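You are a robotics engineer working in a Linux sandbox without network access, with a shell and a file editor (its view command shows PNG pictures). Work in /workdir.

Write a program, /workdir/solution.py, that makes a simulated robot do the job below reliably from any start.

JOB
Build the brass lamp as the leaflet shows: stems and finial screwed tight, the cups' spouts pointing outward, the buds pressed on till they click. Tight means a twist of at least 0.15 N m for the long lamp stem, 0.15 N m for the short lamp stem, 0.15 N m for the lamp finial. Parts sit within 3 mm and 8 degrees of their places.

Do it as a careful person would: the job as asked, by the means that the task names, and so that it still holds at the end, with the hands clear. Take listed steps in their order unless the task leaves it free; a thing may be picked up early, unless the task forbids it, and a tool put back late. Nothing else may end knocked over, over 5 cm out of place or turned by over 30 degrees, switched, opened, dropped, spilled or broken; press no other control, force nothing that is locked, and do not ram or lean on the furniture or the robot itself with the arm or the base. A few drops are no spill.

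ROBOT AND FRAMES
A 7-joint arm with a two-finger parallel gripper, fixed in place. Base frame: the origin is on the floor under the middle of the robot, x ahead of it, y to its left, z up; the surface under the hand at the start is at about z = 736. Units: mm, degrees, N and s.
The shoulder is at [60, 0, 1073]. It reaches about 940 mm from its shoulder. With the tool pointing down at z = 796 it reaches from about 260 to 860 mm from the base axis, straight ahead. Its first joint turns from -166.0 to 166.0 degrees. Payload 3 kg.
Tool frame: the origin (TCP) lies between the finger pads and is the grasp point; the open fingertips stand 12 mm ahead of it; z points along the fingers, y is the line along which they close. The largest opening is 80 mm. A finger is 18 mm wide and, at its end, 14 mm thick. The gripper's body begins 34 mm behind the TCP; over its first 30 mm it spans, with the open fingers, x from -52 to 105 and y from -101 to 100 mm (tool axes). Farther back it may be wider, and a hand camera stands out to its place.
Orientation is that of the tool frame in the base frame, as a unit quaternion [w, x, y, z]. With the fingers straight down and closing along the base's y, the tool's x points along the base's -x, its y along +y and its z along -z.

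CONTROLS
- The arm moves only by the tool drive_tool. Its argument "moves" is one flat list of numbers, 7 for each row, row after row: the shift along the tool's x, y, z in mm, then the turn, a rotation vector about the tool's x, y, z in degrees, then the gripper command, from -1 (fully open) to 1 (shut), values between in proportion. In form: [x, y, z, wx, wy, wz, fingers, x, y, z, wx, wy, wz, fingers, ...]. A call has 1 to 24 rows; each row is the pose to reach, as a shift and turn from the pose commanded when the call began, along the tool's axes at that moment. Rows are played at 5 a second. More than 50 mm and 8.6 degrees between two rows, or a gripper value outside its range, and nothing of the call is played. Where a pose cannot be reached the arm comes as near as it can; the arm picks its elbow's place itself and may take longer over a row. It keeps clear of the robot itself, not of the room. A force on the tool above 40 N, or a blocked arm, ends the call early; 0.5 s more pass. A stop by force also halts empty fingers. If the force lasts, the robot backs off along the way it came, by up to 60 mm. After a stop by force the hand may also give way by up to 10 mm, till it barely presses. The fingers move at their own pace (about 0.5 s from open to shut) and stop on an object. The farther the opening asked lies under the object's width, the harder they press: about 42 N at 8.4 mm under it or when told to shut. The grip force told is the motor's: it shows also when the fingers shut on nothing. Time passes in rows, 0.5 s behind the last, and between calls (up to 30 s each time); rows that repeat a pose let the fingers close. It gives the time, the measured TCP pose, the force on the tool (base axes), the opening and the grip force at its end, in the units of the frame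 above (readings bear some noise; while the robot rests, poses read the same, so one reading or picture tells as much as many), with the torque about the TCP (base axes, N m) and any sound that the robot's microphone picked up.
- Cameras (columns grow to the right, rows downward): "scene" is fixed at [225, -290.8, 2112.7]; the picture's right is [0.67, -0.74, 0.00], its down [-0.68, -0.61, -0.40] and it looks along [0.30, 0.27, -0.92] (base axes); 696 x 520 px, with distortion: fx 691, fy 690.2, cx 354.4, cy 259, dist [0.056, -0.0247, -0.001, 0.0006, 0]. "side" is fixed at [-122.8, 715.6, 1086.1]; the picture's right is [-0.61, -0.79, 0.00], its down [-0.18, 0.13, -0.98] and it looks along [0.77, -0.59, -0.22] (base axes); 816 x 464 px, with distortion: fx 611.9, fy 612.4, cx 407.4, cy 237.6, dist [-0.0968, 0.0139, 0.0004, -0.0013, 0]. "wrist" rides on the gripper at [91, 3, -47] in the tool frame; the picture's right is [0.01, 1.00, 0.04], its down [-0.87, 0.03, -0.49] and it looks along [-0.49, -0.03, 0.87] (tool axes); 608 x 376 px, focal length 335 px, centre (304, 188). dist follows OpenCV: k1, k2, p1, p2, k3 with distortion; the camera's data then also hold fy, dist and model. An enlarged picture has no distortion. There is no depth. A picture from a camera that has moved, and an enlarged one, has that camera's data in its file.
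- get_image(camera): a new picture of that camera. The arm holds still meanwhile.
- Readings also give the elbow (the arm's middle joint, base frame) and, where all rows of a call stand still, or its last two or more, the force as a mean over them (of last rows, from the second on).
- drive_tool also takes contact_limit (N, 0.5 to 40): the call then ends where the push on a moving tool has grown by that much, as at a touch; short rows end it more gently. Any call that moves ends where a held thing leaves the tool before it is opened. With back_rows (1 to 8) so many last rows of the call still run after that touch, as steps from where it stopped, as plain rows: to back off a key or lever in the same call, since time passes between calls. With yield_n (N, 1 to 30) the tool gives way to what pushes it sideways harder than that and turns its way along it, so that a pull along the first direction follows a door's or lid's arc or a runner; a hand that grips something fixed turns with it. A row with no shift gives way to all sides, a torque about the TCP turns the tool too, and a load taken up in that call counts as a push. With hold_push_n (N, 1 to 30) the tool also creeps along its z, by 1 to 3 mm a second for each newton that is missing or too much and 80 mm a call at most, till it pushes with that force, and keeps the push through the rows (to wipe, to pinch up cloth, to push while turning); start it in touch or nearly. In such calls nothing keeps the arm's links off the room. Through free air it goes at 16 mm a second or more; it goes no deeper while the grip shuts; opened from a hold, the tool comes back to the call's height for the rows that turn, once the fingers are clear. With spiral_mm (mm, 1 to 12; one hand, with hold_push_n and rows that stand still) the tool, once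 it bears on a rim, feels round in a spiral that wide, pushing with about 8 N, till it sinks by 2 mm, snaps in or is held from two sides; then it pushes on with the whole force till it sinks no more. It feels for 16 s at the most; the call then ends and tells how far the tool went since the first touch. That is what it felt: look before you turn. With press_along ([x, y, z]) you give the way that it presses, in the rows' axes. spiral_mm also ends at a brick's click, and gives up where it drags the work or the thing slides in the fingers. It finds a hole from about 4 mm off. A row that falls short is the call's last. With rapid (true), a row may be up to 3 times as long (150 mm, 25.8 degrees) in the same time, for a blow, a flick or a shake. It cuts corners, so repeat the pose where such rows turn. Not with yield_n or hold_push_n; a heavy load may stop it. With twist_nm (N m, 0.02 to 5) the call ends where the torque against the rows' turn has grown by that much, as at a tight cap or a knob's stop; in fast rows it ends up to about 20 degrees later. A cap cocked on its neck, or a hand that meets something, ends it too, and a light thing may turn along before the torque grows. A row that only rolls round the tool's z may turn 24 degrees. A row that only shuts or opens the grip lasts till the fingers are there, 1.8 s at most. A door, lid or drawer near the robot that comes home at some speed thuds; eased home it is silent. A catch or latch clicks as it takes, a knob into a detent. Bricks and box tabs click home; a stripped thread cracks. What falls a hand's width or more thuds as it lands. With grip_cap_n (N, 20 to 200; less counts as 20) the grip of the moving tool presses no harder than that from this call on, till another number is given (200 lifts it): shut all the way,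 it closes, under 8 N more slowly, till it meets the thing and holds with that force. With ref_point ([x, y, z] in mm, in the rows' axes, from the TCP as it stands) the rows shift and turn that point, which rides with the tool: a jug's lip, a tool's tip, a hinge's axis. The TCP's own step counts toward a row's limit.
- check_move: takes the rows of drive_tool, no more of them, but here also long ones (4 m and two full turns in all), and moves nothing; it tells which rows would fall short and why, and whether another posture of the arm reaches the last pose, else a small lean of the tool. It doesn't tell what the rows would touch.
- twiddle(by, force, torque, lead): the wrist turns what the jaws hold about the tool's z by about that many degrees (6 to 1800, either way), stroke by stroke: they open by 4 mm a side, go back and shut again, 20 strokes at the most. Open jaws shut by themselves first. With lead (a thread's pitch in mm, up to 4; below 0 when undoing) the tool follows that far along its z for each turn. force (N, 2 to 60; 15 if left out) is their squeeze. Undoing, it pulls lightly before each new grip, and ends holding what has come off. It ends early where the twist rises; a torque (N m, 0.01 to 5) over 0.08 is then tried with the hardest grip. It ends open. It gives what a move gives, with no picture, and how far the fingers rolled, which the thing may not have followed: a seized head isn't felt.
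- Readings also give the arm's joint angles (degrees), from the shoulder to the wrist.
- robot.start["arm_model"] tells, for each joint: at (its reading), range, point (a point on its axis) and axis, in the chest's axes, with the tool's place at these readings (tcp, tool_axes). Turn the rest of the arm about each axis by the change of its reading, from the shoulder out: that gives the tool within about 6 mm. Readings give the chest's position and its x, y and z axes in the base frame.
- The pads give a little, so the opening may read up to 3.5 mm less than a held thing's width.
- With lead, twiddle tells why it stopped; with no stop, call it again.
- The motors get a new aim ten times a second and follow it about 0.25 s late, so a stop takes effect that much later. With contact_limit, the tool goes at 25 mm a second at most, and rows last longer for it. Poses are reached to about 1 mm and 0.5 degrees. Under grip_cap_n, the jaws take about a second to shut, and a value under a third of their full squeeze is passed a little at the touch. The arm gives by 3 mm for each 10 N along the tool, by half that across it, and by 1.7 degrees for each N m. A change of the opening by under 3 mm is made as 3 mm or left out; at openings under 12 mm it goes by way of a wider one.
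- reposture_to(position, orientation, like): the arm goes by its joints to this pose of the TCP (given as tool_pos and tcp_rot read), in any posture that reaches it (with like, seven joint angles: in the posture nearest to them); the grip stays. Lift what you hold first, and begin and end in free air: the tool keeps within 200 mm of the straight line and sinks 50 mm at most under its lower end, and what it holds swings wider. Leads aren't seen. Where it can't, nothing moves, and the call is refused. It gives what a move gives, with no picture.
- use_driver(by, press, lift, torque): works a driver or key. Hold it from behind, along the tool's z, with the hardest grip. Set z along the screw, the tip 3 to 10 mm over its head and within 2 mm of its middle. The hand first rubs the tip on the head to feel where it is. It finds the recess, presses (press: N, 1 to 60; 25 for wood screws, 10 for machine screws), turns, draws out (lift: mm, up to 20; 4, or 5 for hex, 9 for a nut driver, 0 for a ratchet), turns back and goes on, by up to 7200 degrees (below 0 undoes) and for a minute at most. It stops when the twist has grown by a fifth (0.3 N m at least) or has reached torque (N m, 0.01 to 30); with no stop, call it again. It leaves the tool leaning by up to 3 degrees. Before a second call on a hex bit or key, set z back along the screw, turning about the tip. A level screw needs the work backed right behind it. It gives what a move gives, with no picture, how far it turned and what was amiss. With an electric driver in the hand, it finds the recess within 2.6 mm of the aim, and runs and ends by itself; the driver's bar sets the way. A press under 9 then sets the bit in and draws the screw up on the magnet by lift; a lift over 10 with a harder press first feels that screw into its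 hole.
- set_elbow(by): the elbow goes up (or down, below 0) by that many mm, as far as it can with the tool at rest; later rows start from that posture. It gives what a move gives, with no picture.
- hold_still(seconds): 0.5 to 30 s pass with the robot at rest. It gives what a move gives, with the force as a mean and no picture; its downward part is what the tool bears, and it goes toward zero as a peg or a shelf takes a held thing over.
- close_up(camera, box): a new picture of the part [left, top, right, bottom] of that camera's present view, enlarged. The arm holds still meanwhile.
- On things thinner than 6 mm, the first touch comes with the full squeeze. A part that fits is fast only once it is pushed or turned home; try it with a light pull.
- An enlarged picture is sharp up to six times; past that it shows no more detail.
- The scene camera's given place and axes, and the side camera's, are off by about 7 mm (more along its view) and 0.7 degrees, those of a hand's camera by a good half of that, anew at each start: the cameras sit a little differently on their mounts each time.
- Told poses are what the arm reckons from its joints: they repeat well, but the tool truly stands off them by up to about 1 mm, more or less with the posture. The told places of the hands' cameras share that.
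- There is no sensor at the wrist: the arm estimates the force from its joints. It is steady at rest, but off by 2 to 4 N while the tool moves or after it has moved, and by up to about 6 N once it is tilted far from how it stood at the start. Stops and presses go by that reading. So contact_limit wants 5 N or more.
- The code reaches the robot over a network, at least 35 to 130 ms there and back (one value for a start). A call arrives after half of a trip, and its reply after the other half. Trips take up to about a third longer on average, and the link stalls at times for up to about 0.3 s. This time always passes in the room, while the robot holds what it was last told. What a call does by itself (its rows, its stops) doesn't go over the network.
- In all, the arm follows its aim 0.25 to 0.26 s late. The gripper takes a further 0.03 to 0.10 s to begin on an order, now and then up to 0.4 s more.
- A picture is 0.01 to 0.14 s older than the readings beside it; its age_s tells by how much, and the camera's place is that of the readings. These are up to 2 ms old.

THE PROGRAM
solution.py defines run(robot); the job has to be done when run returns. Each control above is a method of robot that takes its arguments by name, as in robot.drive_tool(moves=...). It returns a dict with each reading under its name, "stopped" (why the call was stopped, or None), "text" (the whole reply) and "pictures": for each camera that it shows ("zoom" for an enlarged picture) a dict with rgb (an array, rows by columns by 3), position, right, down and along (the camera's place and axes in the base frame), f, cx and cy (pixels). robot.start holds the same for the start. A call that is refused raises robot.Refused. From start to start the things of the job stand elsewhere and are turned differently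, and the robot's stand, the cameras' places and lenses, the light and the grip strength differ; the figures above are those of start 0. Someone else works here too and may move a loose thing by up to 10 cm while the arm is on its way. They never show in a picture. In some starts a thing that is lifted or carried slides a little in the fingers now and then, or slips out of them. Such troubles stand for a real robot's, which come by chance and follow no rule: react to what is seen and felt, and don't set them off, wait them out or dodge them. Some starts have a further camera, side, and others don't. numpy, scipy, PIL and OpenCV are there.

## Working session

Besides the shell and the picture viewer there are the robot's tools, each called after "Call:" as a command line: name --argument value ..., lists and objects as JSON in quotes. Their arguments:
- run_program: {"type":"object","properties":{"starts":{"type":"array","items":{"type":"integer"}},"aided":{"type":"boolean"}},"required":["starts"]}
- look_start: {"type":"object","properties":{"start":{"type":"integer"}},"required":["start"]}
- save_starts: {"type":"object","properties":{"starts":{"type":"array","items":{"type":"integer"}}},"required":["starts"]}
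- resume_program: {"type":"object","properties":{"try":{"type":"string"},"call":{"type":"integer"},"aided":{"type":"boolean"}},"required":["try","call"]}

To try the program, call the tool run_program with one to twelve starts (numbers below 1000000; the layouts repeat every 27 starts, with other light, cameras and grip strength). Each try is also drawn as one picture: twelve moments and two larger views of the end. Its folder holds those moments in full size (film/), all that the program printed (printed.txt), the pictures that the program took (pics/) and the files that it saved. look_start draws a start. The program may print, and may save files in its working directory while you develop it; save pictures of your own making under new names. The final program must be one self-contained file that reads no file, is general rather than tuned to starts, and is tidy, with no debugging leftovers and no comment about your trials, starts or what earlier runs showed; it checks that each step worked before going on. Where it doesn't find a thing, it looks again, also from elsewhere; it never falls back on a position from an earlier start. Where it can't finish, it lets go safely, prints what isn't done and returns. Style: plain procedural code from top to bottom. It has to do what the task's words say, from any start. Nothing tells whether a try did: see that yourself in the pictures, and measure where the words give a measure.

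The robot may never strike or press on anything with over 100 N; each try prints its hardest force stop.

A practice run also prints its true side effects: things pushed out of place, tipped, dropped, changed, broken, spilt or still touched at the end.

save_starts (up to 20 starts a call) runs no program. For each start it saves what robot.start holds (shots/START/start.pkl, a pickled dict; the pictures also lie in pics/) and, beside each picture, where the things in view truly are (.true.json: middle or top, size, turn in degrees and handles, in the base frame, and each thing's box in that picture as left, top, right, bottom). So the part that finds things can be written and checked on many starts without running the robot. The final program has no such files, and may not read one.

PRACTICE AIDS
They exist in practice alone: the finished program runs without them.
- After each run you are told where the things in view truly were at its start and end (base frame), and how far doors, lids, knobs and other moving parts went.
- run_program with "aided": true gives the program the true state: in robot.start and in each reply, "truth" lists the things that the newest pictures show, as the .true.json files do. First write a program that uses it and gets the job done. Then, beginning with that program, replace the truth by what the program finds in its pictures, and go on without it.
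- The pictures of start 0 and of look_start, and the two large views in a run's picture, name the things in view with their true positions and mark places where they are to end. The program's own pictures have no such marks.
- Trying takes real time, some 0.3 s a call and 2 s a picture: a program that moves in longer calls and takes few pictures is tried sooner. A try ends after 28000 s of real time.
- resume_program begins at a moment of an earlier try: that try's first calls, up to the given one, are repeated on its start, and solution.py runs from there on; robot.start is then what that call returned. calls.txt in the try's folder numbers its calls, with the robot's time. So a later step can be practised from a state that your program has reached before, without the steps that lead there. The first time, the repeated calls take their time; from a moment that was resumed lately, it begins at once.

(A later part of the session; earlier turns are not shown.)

```bash
cd /workdir && ls . src dev runs && cat src/a_head.py src/b_arm.py
```

```text
.:
dev
pics
runs
shots
solution.py
src
start0
tmp

dev:
base.py
build.py
devlib.py
e1.py
e2.py
e3.py
fixes.pkl
kin.py
mont.py
shapefit.py
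t1.py
t2.py
t3.py
vis0.py
x0.py
x1.py

runs:
003_start0
004_start0
005_start0
006_start5
007_start15
007_start21
007_start26
008_start0

src:
a_head.py
b_arm.py
c_see.py
"""Builds the brass lamp of the leaflet with one arm and its hand camera.

Lengths are in mm. A pose is a position and a rotation matrix in the base frame.
A part's own frame has its origin in the middle of its underside and z along its axis.
"""
import cv2
import numpy as np
from scipy.ndimage import distance_transform_edt
from scipy.spatial.transform import Rotation

UP = np.array([0.0, 0.0, 1.0])
MAT_HEIGHT = 8.0
PIN_CIRCLE = 72.0

# What is known of the robot and the table at present.
S = {}


# ---------------------------------------------------------------- geometry

def unit(v):
    return v / np.linalg.norm(v, axis=-1, keepdims=True)


def turn(axes, degrees):
    return Rotation.from_euler(axes, degrees, degrees=True).as_matrix()


def heading(v):
    return np.degrees(np.arctan2(v[..., 1], v[..., 0]))


def toward(degrees):
    return turn("z", degrees)[:, 0]


def wrap(degrees, period=360.0):
    return (degrees + period / 2) % period - period / 2


def angle_between(A, B):
    return np.degrees(Rotation.from_matrix(np.swapaxes(A, -1, -2) @ B).magnitude())


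def tilt_of(R):
    return np.degrees(np.arccos(np.clip(R[2, 2], -1, 1)))


def hand_down(yaw, lean=0.0):
    """Fingers down and the camera side toward yaw; a positive lean raises the camera side."""
    return turn("ZXY", [yaw, 180, lean])


def ring(radius, z, count=40, x=0.0):
    a = np.arange(count) * 2 * np.pi / count
    return np.column_stack([x + radius * np.cos(a), radius * np.sin(a), np.full(count, float(z))])


def lathe(*runs, count=40, x=0.0):
    """Convex pieces of a turned shape, each from a run of (radius, height) pairs."""
    return [np.vstack([ring(r, z, count, x) for r, z in run]) for run in runs]


def five_fold(pieces):
    return [piece @ turn("z", 72 * k).T for k in range(5) for piece in pieces]


def make_shapes():
    """The outer shape of each kind of part, as convex pieces."""
    socket = lathe([(13.9, 0), (13.9, 2.8), (10.9, 6)], [(10.9, 6), (10.9, 14.2), (8, 16.7)])
    a = np.radians(np.arange(-36, 37, 4))
    r = 37.8 + 2.9 * np.cos(5 * a) + 0.9 * np.cos(10 * a) - 0.2 * np.cos(15 * a)
    lip = np.vstack([np.column_stack([r * np.cos(a), r * np.sin(a), np.full(len(a), 8.7)]), ring(11, 0, 10)])
    spout = np.array([[x, side * y, z] for x, y in ((17, 8.1), (30.8, 1.1)) for side in (1, -1) for z in (11.2, 14)])
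    arm = lathe([(6.6, 0), (6.6, 9.4)], [(11.4, 9.4), (11.4, 10.8)], [(2.9, 10.8), (2.9, 28.8), (1.6, 30.3)],
                count=24, x=PIN_CIRCLE)
    bends = [ring(2.9, x, 8)[:, ::-1] + z * UP for x, z in ((11, 3.6), (28.7, 3.6), (41.2, 9.8), (53, 3.6), (66, 3.6))]
    arm += [np.vstack(pair) for pair in zip(bends, bends[1:])]
    return {
        "foot": lathe([(66.8, 2.5), (67.4, 5.7), (61, 7)], [(61, 7), (59, 13.5), (48, 18.5), (23, 26)],
                      [(23, 26), (16, 33)], [(16, 33.5), (18.5, 36.5), (8, 40)], [(3.7, 40), (3.7, 65), (2.7, 66)],
                      count=72),
        "dish": lathe([(11, 0), (44.45, 6)], [(11, 0), (11, 15)], count=64),
        "long stem": socket + lathe([(8.5, 17), (14.8, 22.3), (14.8, 35.8), (8, 47)], [(8, 47), (8, 51)],
                                    [(8, 51), (12.85, 55), (12.85, 60.2)], [(3.75, 60), (3.75, 90.1), (2.75, 91.1)]),
        "branch": lathe([(12.1, 0.3), (12.1, 20)]) + five_fold(arm),
        "short stem": socket + lathe([(7.8, 16.8), (11.8, 22.3), (11.8, 32.2), (7.8, 36.8)],
                                     [(7.8, 36.8), (11.95, 41.7), (11.95, 45.2)], [(3.8, 45), (3.8, 71), (2.8, 72)]),
        "cup": lathe([(12, 0), (19.93, 6.8), (19.93, 14.4)]) + [spout],
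        "bud": lathe([(6.75, 0), (7.4, 12.8), (2, 21.1)]),
        "bowl": five_fold([lip]) + lathe([(11, 0), (11, 16)]),
        "finial": socket + lathe([(7.9, 16.1), (13.3, 22.1), (13.3, 30.7), (5, 39.2)],
                                 [(5, 39.2), (6.9, 43.1), (0.8, 55.4)]),
    }


SHAPES = make_shapes()


# ---------------------------------------------------------------- the arm's model

def learn_arm(start):
    model = start["arm_model"]
    arm = {key: np.array(model[key], float) for key in ("at", "range", "point", "axis", "tcp")}
    arm["axis"] = unit(arm["axis"])
    arm["tool"] = Rotation.from_matrix(np.array(model["tool_axes"]).T).as_matrix()
    arm["chest"] = np.array(start["chest position"], float)
    S["arm"] = arm
    S["shoulder"] = arm["chest"] + arm["point"][0]


def forward(q):
    """Tool poses, joint places and joint axes for rows of joint angles."""
    arm = S["arm"]
    R = np.tile(np.eye(3), (len(q), 1, 1))
    t = np.tile(arm["chest"], (len(q), 1))
    places, axes = [], []
    for j in range(7):
        places.append(R @ arm["point"][j] + t)
        axes.append(R @ arm["axis"][j])
        R = R @ Rotation.from_rotvec(np.outer(q[:, j] - arm["at"][j], arm["axis"][j]), degrees=True).as_matrix()
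        t = places[-1] - R @ arm["point"][j]
    return R @ arm["tcp"] + t, R @ arm["tool"], np.stack(places, 1), np.stack(axes, 1)


def inverse(P, R):
    """Elbow-up joint angles for tool poses, and whether each is reached with the joints off their stops."""
    P, R = np.reshape(P, (-1, 3)), np.reshape(R, (-1, 3, 3))
    low, high = S["arm"]["range"][:, 0] + 8, S["arm"]["range"][:, 1] - 8
    low[2:5], high[2], high[4] = (-35, 33, -100), 35, 100
    q = np.tile([0.0, 30, 0, 100, 0, 45, 0], (len(P), 1))
    q[:, 0] = heading(P - 207 * R[:, :, 2] - S["shoulder"])
    yaw = np.degrees(np.arctan2(R[:, 1, 0] + R[:, 0, 1], R[:, 0, 0] - R[:, 1, 1]))
    middle = (low[6] + high[6]) / 2
    q[:, 6] = middle + wrap(q[:, 0] - yaw + 180 - middle)
    for _ in range(40):
        q = np.clip(q, low, high)
        p, r, places, axes = forward(q)
        error = np.hstack([(P - p) / 300, Rotation.from_matrix(R @ r.transpose(0, 2, 1)).as_rotvec()])
        if np.abs(error).max() < 2e-4:
            break
        Jt = np.concatenate([np.cross(axes, p[:, None] - places) / 300, axes], 2)
        step = (Jt @ np.linalg.solve(Jt.transpose(0, 2, 1) @ Jt + 2e-3 * np.eye(6), error[..., None]))[..., 0]
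        q = q + np.degrees(step) / np.maximum(1, np.abs(step).max(1, keepdims=True) / 0.3)
    return np.clip(q, low, high), np.linalg.norm(error, axis=1) < 2e-3


# ---------------------------------------------------------------- moving

def note(reply):
    """Keeps the readings of a reply."""
    w, x, y, z = reply["tcp_rot"]
    S["p"] = np.array(reply["tool_pos"], float)
    S["R"] = Rotation.from_quat([x, y, z, w]).as_matrix()
    S["q"] = np.array(reply["joint angles"], float)
    S["opening"] = reply["opening"]
    S["force"] = np.array(reply.get("mean force", reply["ft_force"]), float)
    return reply


def play(poses, rest=0, **options):
    """Drives through the poses and stands still for `rest` more rows."""
    poses = list(poses) + [poses[-1]] * rest
    p0, R0 = S["p"], S["R"]
    fingers = np.clip(1 - S["jaws"] / 40, -1, 1)
    for first in range(0, len(poses), 24):
        rows = []
        for p, R in poses[first:first + 24]:
            rows += [*(R0.T @ (p - p0)), *Rotation.from_matrix(R0.T @ R).as_rotvec(degrees=True), fingers]
        reply = note(S["robot"].drive_tool(moves=[float(v) for v in rows], **options))
        if reply["stopped"]:
            break
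        p0, R0 = p, R
    return reply


def line(p, R=None, step=40.0, rest=0, **options):
    """Moves the tool straight to a pose, by at most `step` a row."""
    p0, R0 = S["p"], S["R"]
    spin = Rotation.from_matrix(R0.T @ (R0 if R is None else R)).as_rotvec()
    count = max(1, int(np.ceil(max(np.linalg.norm(p - p0) / step, np.degrees(np.linalg.norm(spin)) / 7.5))))
    shares = np.arange(1, count + 1) / count
    return play([(p0 + s * (p - p0), R0 @ Rotation.from_rotvec(s * spin).as_matrix()) for s in shares], rest, **options)


def settle(p, R):
    """Takes out the small error that a move leaves."""
    for _ in range(3):
        if np.linalg.norm(p - S["p"]) < 0.25 and angle_between(R, S["R"]) < 0.3:
            break
        line(p, R)


def set_jaws(opening, **options):
    S["jaws"] = opening
    return play([(S["p"], S["R"])], rest=1, **options)


def swing(p, R):
    """Goes to a pose the way the joints would, so that the wrist turns the right way round."""
    goal = inverse(p, R)[0][0]
    s = np.linspace(0, 1, 600)[:, None]
    P, Q = forward(S["q"] + s * (goal - S["q"]))[:2]
    P += (1 - s) * (S["p"] - P[0]) + s * (p - P[-1])
    P[:, 2] = np.maximum(P[:, 2], min(p[2], S["p"][2]))
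    Q = Q @ Rotation.from_rotvec(s * Rotation.from_matrix(Q[-1].T @ R).as_rotvec()).as_matrix()
    rows = np.cumsum(np.maximum(np.linalg.norm(np.diff(P, axis=0), axis=1) / 44, angle_between(Q[:-1], Q[1:]) / 7.3))
    picks = np.searchsorted(rows, np.linspace(0, rows[-1], int(rows[-1]) + 2)[1:-1])
    return play([(P[i], Q[i]) for i in picks] + [(p, R)])
```

```bash
cd /workdir && cat src/c_see.py dev/devlib.py dev/build.py
```

```text
# ---------------------------------------------------------------- seeing

def yellowness(rgb):
    """High on brass, about zero on the table and negative on the mats, in light and shade alike."""
    soft = cv2.GaussianBlur(np.asarray(rgb, np.float32), (0, 0), 0.7)
    return np.log((soft[..., 1] + 4) / (soft[..., 2] + 4))


def disc(radius):
    return cv2.getStructuringElement(cv2.MORPH_ELLIPSE, (2 * radius + 1, 2 * radius + 1))


def make_view(picture):
    """A picture of the hand camera with its place and a `level` that is positive on brass."""
    tone = yellowness(picture["rgb"])
    near = cv2.dilate((tone > 0.42).astype(np.uint8), disc(7))
    far = (1 - near).astype(np.float32)
    ground = cv2.blur(tone * far, (5, 5)) / np.maximum(cv2.blur(far, (5, 5)), 1e-3)
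    ground = ground[tuple(distance_transform_edt(near, return_distances=False, return_indices=True))]
    axes = np.column_stack([picture["right"], picture["down"], picture["along"]])
    view = {"rgb": np.asarray(picture["rgb"], np.uint8), "tone": tone,
            "level": tone - np.where(near, ground + 0.25 * (0.85 - ground), 0.42).astype(np.float32),
            "told": (np.array(picture["position"], float), Rotation.from_matrix(axes).as_matrix()),
            "f": picture["f"], "centre": np.array([picture["cx"], picture["cy"]]) - 0.5,
            "tool": (S["p"], S["R"])}
    place_view(view)
    view["hidden"] = cv2.dilate(silhouette(view, finger_shapes(S["opening"]), S["p"], S["R"]), disc(3))
    return view


def place_view(view):
    """Applies the camera's calibration to the place that was told for a view."""
    position, axes = view["told"]
    view["eye"] = position + axes @ S["fix"][:3]
    view["axes"] = axes @ Rotation.from_rotvec(S["fix"][3:]).as_matrix()


def box(xs, ys, zs):
    return np.array([[x, y, z] for x in xs for y in ys for z in zs], float)


def finger_shapes(opening):
    h = opening / 2
    one = [box((-9.5, 9.5), (h - 0.5, h + 15), (-7, 12.5)),
           np.vstack([box((-10, 10), (h + 7, h + 15), (-5,)), box((-11, 11), (h + 12, h + 26), (-20, -34))])]
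    return one + [piece * [1, -1, 1] for piece in one]


def project(view, points):
    d = (points - view["eye"]) @ view["axes"]
    return d[..., :2] / np.maximum(d[..., 2:], 1.0) * view["f"] + view["centre"]


def onto_plane(view, pixels, z):
    """Where the rays through some pixels meet the level plane at height z."""
    flat = (np.asarray(pixels, float) - view["centre"]) / view["f"]
    rays = np.concatenate([flat, np.ones_like(flat[..., :1])], -1) @ view["axes"].T
    return view["eye"] + rays * (z - view["eye"][2]) / np.minimum(rays[..., 2:], -0.05)


def fill_hull(mask, pixels):
    order = cv2.convexHull(pixels.astype(np.float32), returnPoints=False)[:, 0]
    cv2.fillConvexPoly(mask, np.round(np.clip(pixels[order], -3e4, 3e4) * 16).astype(np.int32), 1, shift=4)
    return order


def silhouette(view, pieces, p, R):
    mask = np.zeros(view["level"].shape, np.uint8)
    for piece in pieces:
        fill_hull(mask, project(view, piece @ R.T + p))
    return mask


def outline(view, pieces, p, R):
    """Points of a shape that lie on its visible outline, their pixels and their outward normals."""
    mask = np.zeros(view["level"].shape, np.uint8)
    spacing = np.clip(1.2 * view["f"] / np.linalg.norm(p - view["eye"]), 1.5, 5)
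    points, normals = [], []
    for piece in pieces:
        world = piece @ R.T + p
        pixels = project(view, world)
        order = fill_hull(mask, pixels)
        order = np.append(order, order[0])
        sides = np.diff(pixels[order], axis=0)
        lengths = np.linalg.norm(sides, axis=1) + 1e-9
        ends = np.cumsum(lengths)
        along = np.arange(spacing / 2, min(ends[-1], 8000), spacing)
        k = np.searchsorted(ends, along)
        back = ((ends[k] - along) / lengths[k])[:, None]
        points.append(world[order[k]] * back + world[order[k + 1]] * (1 - back))
        normals.append(sides[k, ::-1] * [1, -1] / lengths[k, None])
    points, normals = np.vstack(points), np.vstack(normals)
    pixels = project(view, points)
    u, v = np.round(pixels + 2 * normals).astype(int).T
    keep = (u > 3) & (u < mask.shape[1] - 4) & (v > 3) & (v < mask.shape[0] - 4)
    keep[keep] = (mask | view["hidden"])[v[keep], u[keep]] == 0
    return points[keep], pixels[keep], normals[keep]


def outline_errors(view, pieces, p, R, reach):
    """How far (mm) the nearest edge of brass lies outside each outline point; infinite where there is none.

    Also gives how each outline point moves with the shape's pose and with the camera's calibration.
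    """
    points, pixels, normals = outline(view, pieces, p, R)
    if not len(points):
        return np.zeros(0), np.zeros((0, 12))
    d = (points - view["eye"]) @ view["axes"]
    scale = np.maximum(d[:, 2], 20) / view["f"]
    span = np.ceil(reach / scale.mean()) + 1
    steps = np.arange(-span, span + 1)
    probes = (pixels[:, None] + steps[:, None] * normals[:, None]).astype(np.float32)
    level = cv2.remap(view["level"], probes[..., 0], probes[..., 1], cv2.INTER_LINEAR, borderMode=cv2.BORDER_REPLICATE)
    edge = (level[:, :-1] > 0) & (level[:, 1:] <= 0)
    at = np.where(edge, steps[:-1] - 0.5 + level[:, :-1] / np.where(edge, level[:, :-1] - level[:, 1:], 1), np.inf)
    errors = at[np.arange(len(at)), np.abs(at).argmin(1)] * scale
    in_camera = np.column_stack([normals, -(normals * d[:, :2]).sum(1) / np.maximum(d[:, 2], 20)])
    in_base = in_camera @ view["axes"].T
    return errors, np.hstack([in_base, np.cross(points - p, in_base), -in_camera, -np.cross(d, in_camera)])


def fit(pieces, p, R, views, hold, reaches=(6, 4, 3, 2, 1.5, 1.5), calibrate=False):
    """Moves a shape until its outline lies on the brass's edges in all the views.

    `hold` is a 6 x 6 stiffness that ties the shift and the turn to the pose given.
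    With `calibrate` the camera's place on the hand is fitted as well.
    """
    p0, R0 = p, R
    size = 12 if calibrate else 6
    stiffness = np.diag([0] * 6 + [1e-3] * 3 + [100.0] * 3)[:size, :size]
    stiffness[:6, :6] = hold
    for reach in reaches:
        errors, slopes = map(np.concatenate, zip(*[outline_errors(v, pieces, p, R, reach) for v in views]))
        found = np.isfinite(errors)
        if found.sum() < 12:
            break
        errors, slopes = errors[found], slopes[found, :size]
        weighted = slopes.T / (1 + (4 * errors / reach) ** 2) * len(views) / len(errors)
        pull = np.concatenate([p0 - p, Rotation.from_matrix(R0 @ R.T).as_rotvec(), -S["fix"]])[:size]
        change = np.linalg.solve(weighted @ slopes + stiffness, weighted @ errors + stiffness @ pull)
        p, R = p + change[:3], Rotation.from_rotvec(change[3:6]).as_matrix() @ R
        if calibrate:
            S["fix"] = S["fix"] + change[6:]
            for view in views:
                place_view(view)
    return p, R


def agreement(pieces, p, R, views, within):
    """The share of a shape's outline that has an edge of brass this near."""
    errors = np.concatenate([outline_errors(view, pieces, p, R, within)[0] for view in views])
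    return (np.abs(errors) < within).sum() / max(len(errors), 20)


FREE = np.diag([1e-5] * 3 + [0.05] * 3)
UPRIGHT = np.diag([1e-5] * 3 + [1e7, 1e7, 0.05])


def camera_at(p, R):
    """A view without a picture: what the hand camera would take in with the tool at this pose."""
    position, axes = S["mount"]
    view = {"told": (p + R @ position, R @ axes), "f": S["lens"][0], "centre": S["lens"][1]}
    place_view(view)
    return view


def learn_camera(picture):
    axes = np.column_stack([picture["right"], picture["down"], picture["along"]])
    S["mount"] = (S["R"].T @ (picture["position"] - S["p"]), S["R"].T @ Rotation.from_matrix(axes).as_matrix())
    S["lens"] = (picture["f"], np.array([picture["cx"], picture["cy"]]))
    S["frame"] = np.array(np.shape(picture["rgb"])[1::-1], float)
    S["fix"] = np.zeros(6)


def look(points=None, margin=8.0):
    """Takes a picture with the hand camera, enlarged round the given points."""
    if points is not None:
        camera = camera_at(S["p"], S["R"])
        pixels = project(camera, points)
        pad = margin * camera["f"] / np.linalg.norm(points.mean(0) - camera["eye"])
        low, high = np.clip([pixels.min(0) - pad, pixels.max(0) + pad], 0, S["frame"])
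        half = S["frame"] / 2 * max(((high - low) / S["frame"]).max(), 0.2)
        if half[0] < 0.48 * S["frame"][0]:
            middle = np.clip((low + high) / 2, half, S["frame"] - half)
            corners = [int(round(v)) for v in (*(middle - half), *(middle + half))]
            return make_view(S["robot"].close_up(camera="wrist", box=corners)["pictures"]["zoom"])
    return make_view(S["robot"].get_image(camera="wrist")["pictures"]["wrist"])


def aim(target, R, distance):
    """The tool position from which the camera, turned so, looks straight at a point."""
    position, axes = S["mount"]
    return target - R @ (position + distance * axes[:, 2])


def points_of(kind, p, R):
    return np.vstack(SHAPES[kind]) @ R.T + p


# ======== development only
import pickle, time, traceback
_LOG = open("log.txt", "w", buffering=1)
np.set_printoptions(precision=2, suppress=True, linewidth=200)
def log(*a):
    print(*a, file=_LOG)
class _Spy:
    def __init__(s, robot): s._r = robot; s.start = robot.start; s.Refused = robot.Refused; s.n = globals().get("CALL0", 0); s.truth = robot.start.get("truth")
    def __getattr__(s, name):
        def call(**kw):
            a = {k: v for k, v in kw.items() if k != "moves"}
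            if "moves" in kw: a["n"] = len(kw["moves"]) // 7; a["to"] = [round(v, 1) for v in kw["moves"][-7:]]
            try: r = getattr(s._r, name)(**kw)
            except s._r.Refused as e:
                log("   REFUSED", name, a, e); raise
            s.n += 1
            if "truth" in r: s.truth = r["truth"]
            skip = ("text", "pictures", "chest position", "chest axes", "elbow", "truth", "tcp_rot", "joints allow a turn about the tool's z of", "taken")
            short = {"tool_pos": "p", "ft_force": "F", "mean force": "mF", "wrist_torque": "T", "opening": "op", "grasp_force": "gf", "joint angles": "q", "clock": "t"}
            log(f"  #{s.n} {name}", " ".join(f"{k}={v}" for k, v in a.items()).replace(", ", ","), "->", " ".join(f"{short.get(k, k)}={[int(x) for x in v] if k == 'joint angles' else v}" for k, v in r.items() if k not in skip and v is not None and "of its own" not in k).replace(", ", ","))
            return r
        return call
NAMES = {"lamp foot": "foot", "round drip dish": "dish", "five-armed lamp branch": "branch", "five-lipped oil bowl": "bowl", "spouted oil cup": "cup", "long lamp stem": "long stem", "short lamp stem": "short stem", "lamp finial": "finial", "lamp bud": "bud"}
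def truth(kind, cam=None):
    if cam: S["robot"].get_image(camera=cam)
    t = S["robot"].truth
    t = t["things"] if isinstance(t, dict) else t
    return [(x["centre"], x["yaw"], x["tilt"], x["foot_top_z"], {k: v for k, v in x.items() if k not in ("name", "centre", "size", "yaw", "tilt", "foot_top_z", "box")}) for x in t if NAMES.get(x["name"]) == kind]
def side(P, size=120):
    c = S["sidecam"]; d = np.asarray(P, float) - c["position"]; z = d @ c["along"]
    u = np.array([d @ c["right"], d @ c["down"]]) / z * c["f"] + [c["cx"], c["cy"]]; h = size / 2 / z * c["f"]
    S["robot"].close_up(camera="side", box=np.clip([u[0] - h, u[1] - h, u[0] + h, u[1] + h], 0, [816, 464, 816, 464]).tolist())
def begin(robot):
    S["robot"] = _Spy(robot); note(robot.start)
    if "STATE" in globals():
        S.update(pickle.loads(STATE)); return
    learn_arm(robot.start); learn_camera(robot.start["pictures"]["wrist"]); S["jaws"] = 80
    S["sidecam"] = {k: v for k, v in robot.start["pictures"]["side"].items() if k != "rgb"}
def checkpoint():
    n = S["robot"].n
    pickle.dump({k: v for k, v in S.items() if k != "robot"}, open(f"state_{n}.pkl", "wb")); log("CHECKPOINT", n)
"""build.py [extra.py ...] [--state runs/X/state_N.pkl]"""
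import sys,glob,re
a=sys.argv[1:]; state=None
if '--state' in a: i=a.index('--state'); state=a[i+1]; a=a[:i]+a[i+2:]
t=''.join(open(f).read() for f in sorted(glob.glob('/workdir/src/*.py')))
if a:
    if state: t+=f"\nSTATE={open(state,'rb').read()!r}\nCALL0={re.findall(r'state_(\d+)',state)[0]}\n"
    t+=open('/workdir/dev/devlib.py').read()+''.join(open('/workdir/dev/'+f).read() for f in a)
    t=re.sub(r'^(\s*)#D ',r'\1',t,flags=re.M)
else:
    t=re.sub(r'^\s*#D .*\n','',t,flags=re.M)
compile(t,'solution.py','exec'); open('/workdir/solution.py','w').write(t)
```

```bash
cd /workdir && cat dev/x0.py dev/x1.py; cat runs/008_start0/log.txt | cut -c1-220 | tail -70; ls runs/008_start0 runs/008_start0/pics
```

```text
def goto(p,R,z=None):
    z=max(S["table"]+150 if z is None else z,p[2])
    if S["p"][2]<z-5: line(np.r_[S["p"][:2],z])
    if not inverse(np.r_[p[:2],z],R)[1][0]: log("UNREACHABLE",p)
    swing(np.r_[p[:2],z],R)
    line(p,R)
def az(P): return heading(P-S["shoulder"])
def calib(F):
    V=[]
    for ry,tl,d in [(180,0,380),(90,0,220),(180,29,240),(180,-15,260),(270,29,220),(360,0,220)]:
        R=hand_down(az(F)+ry,tl); p=aim(F,R,d)
        if inverse(p,R)[1][0]:
            goto(p,R); V.append(look(points_of("foot",F,np.eye(3)),15))
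    F,_=fit(SHAPES["foot"],F,np.eye(3),V,UPRIGHT,(12,10,8,6,4,3,2,1.5,1.5),True)
    log("foot",F,S["fix"][:3],np.degrees(S["fix"][3:])); return F
def measure(kind,p,R,Rt,hold,at):
    V=[]
    for i,off in enumerate([(0,60,-110),(0,0,-55)]):
        q=at+Rt@np.array(off,float)
        goto(q,Rt) if i==0 else line(q,Rt,rest=1)
        V.append(look(points_of(kind,p,R)))
    p,R=fit(SHAPES[kind],p,R,V,hold); log(kind,p,R[:,2],heading(R[:,0]),agreement(SHAPES[kind],p,R,V,0.6)); return p,R
def run(robot):
    begin(robot); S["table"]=736.
    F=calib(np.array([646,102,736.])); S["table"]=F[2]; S["F"]=F
    spot=np.array([450,60,F[2]])
    for yaw,lean in [(270,0),(270,-25),(270,25),(270,45),(270,52)]:
        R=hand_down(yaw,lean); S["jaws"]=20
        goto(spot+22*UP,R,F[2]+70); line(spot+20*UP,R,rest=2)
        line(spot+5*UP,R,step=1,contact_limit=6); note(S["robot"].hold_still(seconds=0.5)); log("touch",lean,S["p"][2]-F[2],S["force"])
        side(S["p"]+20*UP,100)
    checkpoint()
    S["jaws"]=40
    D=np.array([790,-85,744.]); Rt=hand_down(az(D)+180)
    D,_=measure("dish",D,np.eye(3),Rt,UPRIGHT,D+17*UP)
    line(D+30*UP,Rt); line(D+17*UP,Rt,step=5); settle(D+17*UP,Rt); set_jaws(0)
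    held=S["R"].T@(D-S["p"]); log("held",held)
    line(D+100*UP,Rt)
    Rt=hand_down(az(F)+180); goto(F+(66+17+12)*UP,Rt); settle(F+(66+17+12)*UP,Rt); look(); side(F+70*UP)
    line(F+(40+17-3)*UP,Rt,step=3,contact_limit=7); log("dish z",S["p"][2]-17-F[2]); side(F+70*UP)
    set_jaws(40); line(F+150*UP,Rt); log(truth("dish","side"),truth("foot"))
    checkpoint()
    L=np.array([543,286,759.]); best=None
    Rt=hand_down(az(L)+180); goto(aim(L,Rt,250),Rt); v=look(L+box((-50,50),(-50,50),(0,)))
    def cover(y):
        R=turn("ZY",[y,90]); return (v["level"][silhouette(v,SHAPES["long stem"],L-45.5*R[:,2],R)>0]>0).mean()
    y=max(range(0,360,6),key=cover); R=turn("ZY",[y,90]); p=L-45.5*R[:,2]
    Rt=hand_down(y+180,40); S["jaws"]=44
    p,R=measure("long stem",p,R,Rt,FREE,p+32*R[:,2])
    Rt=hand_down(heading(R[:,2])+180,40); g=p+33*R[:,2]+2*UP
    line(g-20*Rt[:,2],Rt); line(g,Rt,step=5); settle(g,Rt); set_jaws(0); side(g)
    hp,hR=S["R"].T@(p-S["p"]),S["R"].T@R; hp[1]=0
    line(g+100*UP,Rt)
    Rt=hand_down(200,-50); log("axis",Rt@hR[:,2]); q=spot-Rt@hp
    log("camera low",(q+Rt@np.array([98,0,-47.]))[2]-F[2],inverse(q,Rt))
    Rt=hand_down(110,-42); q=spot-Rt@hp+2*UP
    log("camera low",(q+Rt@np.array([98,0,-47.]))[2]-F[2],inverse(q,Rt))
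    goto(q+10*UP,Rt); look(); line(q-3*UP,Rt,step=2,contact_limit=6); log("set",S["p"]-q); side(q,160)
    set_jaws(50); side(q,160); line(S["p"]-50*Rt[:,2],Rt); log(truth("long stem","side"))
    S["spot"]=spot
    checkpoint()
  #55 hold_still seconds=0.5 -> t=70.5 p=[449.6,60.5,751.1] F=[-1.5,-0.9,1.0] mF=[-1.51,-0.78,1.06] T=[0.33,-0.09,-0.07] op=20.0 gf=0.0 q=[13,32,10,134,-61,63,-11]
touch 52 13.929250085551644 [-1.51 -0.78  1.06]
  #56 close_up camera=side box=[490.2253730155375,283.75119315902265,558.1108775609873,351.6366977044725] -> 
CHECKPOINT 56
  #57 drive_tool n=4 to=[107.2,-0.3,-83.8,0.0,0.0,0.0,0.0] -> t=72.0 p=[448.9,59.1,887.0] F=[-2.7,-2.2,3.0] T=[0.49,-0.28,-0.18] op=40.2 gf=0.1 q=[12,9,14,142,-50,69,-26]
  #58 drive_tool n=15 to=[52.5,-348.0,66.5,-43.2,-38.3,89.4,0.0] -> t=75.6 p=[798.7,-25.2,886.8] F=[-2.1,-1.2,2.5] T=[0.18,-0.16,-0.19] op=40.2 gf=0.1 q=[-5,46,5,76,-4,57,7]
  #59 drive_tool n=1 to=[1.6,-0.4,15.8,-0.1,-0.3,-0.0,0.0] -> t=76.5 p=[796.6,-25.9,871.6] F=[-1.9,-0.8,2.5] T=[0.2,-0.17,0.01] op=40.2 gf=0.1 q=[-5,46,4,78,-4,54,7]
  #60 close_up camera=wrist box=[71,88,345,258] -> 
  #61 drive_tool n=4 to=[0.1,-59.2,55.9,-0.3,0.4,-0.0,0.0] -> t=78.0 p=[789.9,-84.9,815.5] F=[0.0,-1.4,1.8] T=[0.36,0.2,-0.16] op=40.2 gf=0.1 q=[-9,51,4,78,-4,50,2]
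  #62 close_up camera=wrist box=[138,132,484,346] -> 
dish [789.85 -86.83 745.26] [-0. -0.  1.] -1.3412584034770534 0.8951965065502183
  #63 drive_tool n=2 to=[-0.2,-2.0,40.2,0.1,-0.0,-0.0,0.0] -> t=79.1 p=[790.0,-86.0,775.4] F=[-0.3,-2.9,3.1] T=[0.4,-0.09,0.03] op=40.2 gf=0.1 q=[-9,56,3,76,-4,47,2]
  #64 drive_tool n=3 to=[0.0,-0.8,13.1,-0.0,0.0,-0.0,0.0] -> t=80.3 p=[789.0,-87.0,762.3] F=[-1.3,-2.2,2.2] T=[0.47,-0.23,0.08] op=40.2 gf=0.1 q=[-9,57,3,76,-4,46,2]
  #65 drive_tool n=1 to=[-0.8,0.3,0.0,0.1,0.1,-0.0,0.0] -> t=81.1 p=[790.7,-87.1,762.5] F=[-3.9,-2.2,4.2] T=[0.38,-0.39,0.04] op=40.2 gf=0.2 q=[-9,57,3,75,-4,46,2]
  #66 drive_tool n=1 to=[0.9,0.2,0.2,-0.0,0.0,-0.0,0.0] -> t=81.9 p=[790.2,-86.9,762.5] F=[-3.2,-2.6,3.9] T=[0.39,-0.4,0.07] op=40.0 gf=0.1 q=[-9,57,3,75,-4,46,2]
  #67 drive_tool n=1 to=[0.4,0.0,0.2,0.1,0.1,-0.0,0.0] -> t=82.7 p=[789.0,-86.4,762.5] F=[-0.9,-2.5,3.5] T=[0.47,-0.26,0.0] op=40.2 gf=0.4 q=[-9,57,3,76,-4,46,2]
  #68 drive_tool n=2 to=[0.0,0.0,0.0,0.0,0.0,0.0,1.0] -> t=83.9 p=[789.0,-86.1,761.8] F=[-2.5,-2.9,3.5] mF=[-2.05,-3.07,3.66] T=[0.55,-0.28,0.01] op=21.1 gf=42.1 q=[-9,57,3,75,-4,47,2]
held [-1.03 -0.55 16.54]
  #69 drive_tool n=3 to=[-0.5,-1.0,-83.5,-0.2,-0.3,-0.0,1.0] -> t=85.3 p=[789.8,-87.9,844.9] F=[-1.2,-2.7,-0.2] T=[0.39,-0.12,-0.1] op=20.8 gf=41.9 q=[-9,48,4,78,-3,52,1]
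  #70 drive_tool n=2 to=[0.1,0.2,-42.3,0.0,0.0,0.0,1.0] -> t=86.3 p=[789.4,-87.7,886.8] F=[-2.2,-1.0,-1.4] T=[0.22,-0.24,0.04] op=20.8 gf=41.9 q=[-10,45,4,78,-3,56,1]
  #71 drive_tool n=6 to=[164.7,171.2,1.0,0.2,-0.2,-16.5,1.0] -> t=88.1 p=[645.9,101.5,887.1] F=[-3.1,-1.2,-0.5] T=[0.35,-0.27,0.21] op=20.8 gf=41.8 q=[-1,22,12,117,-7,40,5]
  #72 drive_tool n=2 to=[0.6,0.1,54.9,-0.1,0.3,-0.1,1.0] -> t=89.1 p=[646.3,101.4,831.5] F=[-2.2,-1.3,0.3] T=[0.29,-0.08,-0.05] op=20.8 gf=41.9 q=[-1,29,10,117,-9,34,5]
  #73 drive_tool n=1 to=[0.7,0.2,-0.7,0.0,-0.1,0.3,1.0] -> t=89.9 p=[645.6,101.4,832.2] F=[-1.5,-1.2,-0.1] T=[0.2,0.02,0.02] op=20.8 gf=41.7 q=[0,29,10,117,-9,34,6]
  #74 get_image camera=wrist -> 
  #75 close_up camera=side box=[383.60926841886163,233.89621294832358,455.540462554326,305.82740708378793] -> 
  #76 drive_tool contact_limit=7 n=14 to=[-0.2,0.0,41.0,0.0,-0.2,-0.2,1.0] -> stopped=stopped in row 14: the force on the tool changed by as much as was asked; the commanded pose now lies on the row's line,as far along a
dish z 39.32925008555162
  #77 close_up camera=side box=[383.60926841886163,233.89621294832358,455.540462554326,305.82740708378793] -> 
  #78 drive_tool n=2 to=[0.0,0.0,0.0,0.0,0.0,0.0,0.0] -> t=95.0 p=[645.3,101.1,794.2] F=[-1.1,-1.6,4.1] mF=[-1.44,-1.21,3.24] T=[0.39,-0.02,-0.07] op=39.7 gf=0.3 q=[0,33,9,116,-10,30,6]
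  #79 drive_tool n=3 to=[-0.8,0.6,-93.0,0.2,0.2,0.2,0.0] -> t=96.4 p=[645.2,102.3,886.9] F=[-1.3,-2.5,1.4] T=[0.48,-0.05,-0.2] op=39.7 gf=0.0 q=[-1,22,11,117,-6,40,5]
  #80 get_image camera=side -> 
[([645.0, 102.0, 783.0], 118.0, 0, [776.0, 791.0], {})] [([646.0, 102.0, 769.0], 162.0, 0, [736.0, 802.0], {})]
CHECKPOINT 80
  #81 drive_tool n=2 to=[0.0,0.0,-43.3,0.0,0.0,0.0,0.0] -> t=97.5 p=[644.9,102.2,930.1] F=[-1.5,-1.8,-0.1] T=[0.34,-0.13,-0.1] op=39.7 gf=0.1 q=[-2,18,12,116,-5,45,4]
  #82 drive_tool n=5 to=[101.9,191.2,-0.1,-0.0,0.0,-21.1,0.0] -> t=99.2 p=[512.1,273.6,929.5] F=[-1.0,-2.1,0.4] T=[0.43,-0.07,0.01] op=39.7 gf=0.0 q=[8,9,22,130,-5,41,4]
  #83 drive_tool n=1 to=[-0.8,-0.1,-0.7,-0.2,-0.1,0.2,0.0] -> t=100.0 p=[513.3,274.1,930.3] F=[-1.8,-0.6,0.9] T=[0.26,-0.13,0.02] op=39.7 gf=0.1 q=[8,9,22,130,-5,41,4]
  #84 close_up camera=wrist box=[158,85,466,275] -> 
  #85 drive_tool n=24 to=[-4.3,-81.8,43.2,45.7,-15.3,-162.3,-0.1] -> t=105.6 p=[558.7,206.2,886.5] F=[-1.4,-3.1,1.1] T=[0.47,-0.04,0.04] op=43.7 gf=0.0 q=[-22,21,31,141,-55,-11,-138]
  #86 drive_tool n=4 to=[-8.5,-1.3,-4.6,4.1,6.6,-27.6,-0.1] -> t=107.0 p=[550.0,202.5,886.7] F=[-3.8,-2.2,1.3] T=[0.14,-0.13,-0.02] op=43.7 gf=0.0 q=[-8,22,14,142,-58,-26,-163]
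  #87 drive_tool n=2 to=[-28.0,-1.0,33.2,-0.0,-0.4,-0.1,-0.1] -> t=108.0 p=[549.0,203.1,842.7] F=[-2.3,-2.1,2.1] T=[0.2,0.07,-0.05] op=43.7 gf=0.0 q=[0,28,7,142,-47,-30,-173]
  #88 close_up camera=wrist box=[24,109,373,325] -> 
  #89 drive_tool n=4 to=[0.9,-60.0,54.8,0.1,0.1,0.1,-0.1] -> t=109.5 p=[527.6,270.5,802.2] F=[-4.0,-4.0,3.1] T=[0.34,-0.15,0.15] op=43.7 gf=0.1 q=[-3,37,26,143,-9,-32,-204]
  #90 close_up camera=wrist box=[137,160,486,376] -> 
long stem [575.64 317.76 761.8 ] [-0.68 -0.73 -0.01] 43.22864607785867 0.8228438228438228
  #91 drive_tool n=1 to=[1.5,3.0,31.7,-0.6,0.3,0.9,-0.1] -> t=111.2 p=[544.9,284.8,778.8] F=[-3.7,-2.4,2.0] T=[0.06,-0.28,0.01] op=43.7 gf=0.0 q=[-2,43,27,137,-6,-32,-208]
  #92 drive_tool n=4 to=[-0.6,0.1,19.5,-0.6,0.1,-0.2,-0.1] -> t=112.6 p=[553.9,293.4,763.0] F=[-3.6,-1.7,3.3] T=[-0.11,-0.12,-0.15] op=43.7 gf=0.1 q=[0,46,25,134,-4,-32,-208]
  #93 drive_tool n=1 to=[0.0,-0.8,-0.6,0.0,0.2,-0.3,-0.1] -> t=113.6 p=[553.7,293.6,764.3] F=[-2.9,-1.8,1.3] T=[0.07,-0.12,-0.16] op=43.7 gf=0.1 q=[1,46,25,134,-4,-32,-209]
  #94 drive_tool n=1 to=[-0.8,-0.5,0.4,0.2,0.2,0.4,-0.1] -> t=115.2 p=[553.7,293.5,764.3] F=[-2.9,-1.9,1.4] T=[0.06,-0.12,-0.14] op=43.7 gf=0.0 q=[1,46,25,134,-4,-32,-209] out of reach,approached as far as the arm can=ro
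  #95 drive_tool n=1 to=[-0.8,-0.6,0.5,0.2,0.2,0.4,-0.1] -> t=116.0 p=[554.0,294.0,763.6] F=[-3.0,-1.4,2.6] T=[-0.02,-0.1,-0.1] op=43.7 gf=0.1 q=[0,46,25,134,-5,-32,-208]
  #96 drive_tool n=2 to=[0.0,0.0,0.0,0.0,0.0,0.0,1.0] -> t=117.2 p=[553.9,294.0,763.6] F=[-3.7,-1.8,2.7] mF=[-3.62,-1.67,2.66] T=[0.04,-0.14,-0.12] op=29.4 gf=41.9 q=[0,46,25,134,-5,-32,-208]
  #97 close_up camera=side box=[308.87580655188464,294.5885553570396,395.78285180670633,381.4956006118613] -> 
  #98 drive_tool n=3 to=[63.4,-0.5,-77.1,-0.1,0.1,0.0,1.0] -> t=118.5 p=[552.2,293.9,863.5] F=[-1.0,-2.6,-0.2] T=[0.29,0.31,0.22] op=29.4 gf=41.6 q=[1,27,22,140,-19,-24,-188]
axis [0.01 0.   1.  ]
camera low -12.655200182511862 (array([[-51.68,  54.52,  35.  , 166.  , -10.16, -25.  , -49.17]]), array([False]))
camera low 3.4877868276863637 (array([[ 99.72,  42.25, -35.  , 165.31, -15.49,   7.27, 111.  ]]), array([False]))
  #99 drive_tool n=1 to=[15.2,-0.0,-18.2,0.0,0.0,0.0,1.0] -> t=119.3 p=[551.7,293.4,887.0] F=[-2.6,-2.2,-0.9] T=[-0.01,-0.05,-0.13] op=29.4 gf=42.1 q=[-2,24,25,141,-22,-21,-184]
UNREACHABLE [450.94  57.41 781.31]
  #100 drive_tool n=24 to=[-108.1,23.0,-90.3,-56.9,16.8,152.8,1.0] -> t=124.8 p=[473.2,175.2,886.9] F=[-1.5,-1.5,-0.9] T=[0.36,-0.1,0.15] op=29.4 gf=41.6 q=[36,1,-13,149,-35,25,-2]
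  #101 drive_tool n=18 to=[110.7,-41.3,16.8,34.6,-6.6,122.1,1.0] -> t=130.7 p=[451.6,57.9,886.3] F=[-2.4,-1.4,-1.2] T=[0.43,-0.16,0.02] op=29.4 gf=41.7 q=[118,54,-80,156,27,29,80]
  #102 drive_tool n=3 to=[70.4,-1.0,77.9,0.3,0.2,0.1,1.0] -> t=132.0 p=[450.5,58.4,781.6] F=[-2.3,-1.9,-2.0] T=[0.36,-0.31,-0.1] op=29.4 gf=42.0 q=[100,56,-57,151,33,17,85]
  #103 get_image camera=wrist -> 
  #104 drive_tool contact_limit=6 n=7 to=[8.0,0.0,10.7,-0.0,-0.4,-0.3,1.0] -> stopped=stopped in row 7: the force on the tool changed by as much as was asked; the commanded pose now lies on the row's line,as far along as
set [-0.04 -0.51 -1.61]
  #105 close_up camera=side box=[470.7732061822286,262.72669207655326,579.0502046368114,371.00369053113604] -> 
  #106 drive_tool n=2 to=[0.0,0.0,0.0,0.0,0.0,0.0,-0.2] -> t=135.7 p=[450.9,56.9,769.7] F=[-0.6,-2.2,0.4] mF=[-0.4,-2.08,0.58] T=[0.44,-0.26,-0.11] op=50.5 gf=0.0 q=[99,58,-55,150,34,16,85]
  #107 close_up camera=side box=[470.7732061822286,262.72669207655326,579.0502046368114,371.00369053113604] -> 
  #108 drive_tool n=2 to=[-0.3,-0.2,-50.0,-0.3,0.4,-0.1,-0.2] -> t=136.8 p=[439.4,87.9,806.9] F=[-2.2,-0.9,1.0] T=[0.42,-0.29,-0.12] op=50.5 gf=0.1 q=[109,55,-63,152,31,24,87]
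  #109 get_image camera=side -> 
[([451.0, 58.0, 781.0], 107.0, 0, [736.0, 827.0], {})]
CHECKPOINT 109
runs/008_start0:
calls.txt
film
film.png
log.txt
pics
printed.txt
solution.py
state_109.pkl
state_56.pkl
state_80.pkl

runs/008_start0/pics:
000_scene.json
000_scene.png
000_side.json
000_side.png
000_wrist.json
000_wrist.png
004_zoom.json
004_zoom.png
008_zoom.json
008_zoom.png
013_zoom.json
013_zoom.png
017_zoom.json
017_zoom.png
021_zoom.json
021_zoom.png
026_zoom.json
026_zoom.png
034_zoom.json
034_zoom.png
042_zoom.json
042_zoom.png
050_zoom.json
050_zoom.png
059_zoom.json
059_zoom.png
067_zoom.json
067_zoom.png
072_zoom.json
072_zoom.png
075_zoom.json
075_zoom.png
089_wrist.json
089_wrist.png
090_zoom.json
090_zoom.png
092_zoom.json
092_zoom.png
096_side.json
096_side.png
101_zoom.json
101_zoom.png
106_zoom.json
106_zoom.png
108_zoom.json
108_zoom.png
117_zoom.json
117_zoom.png
125_wrist.json
125_wrist.png
127_zoom.json
127_zoom.png
129_zoom.json
129_zoom.png
131_side.json
131_side.png
```

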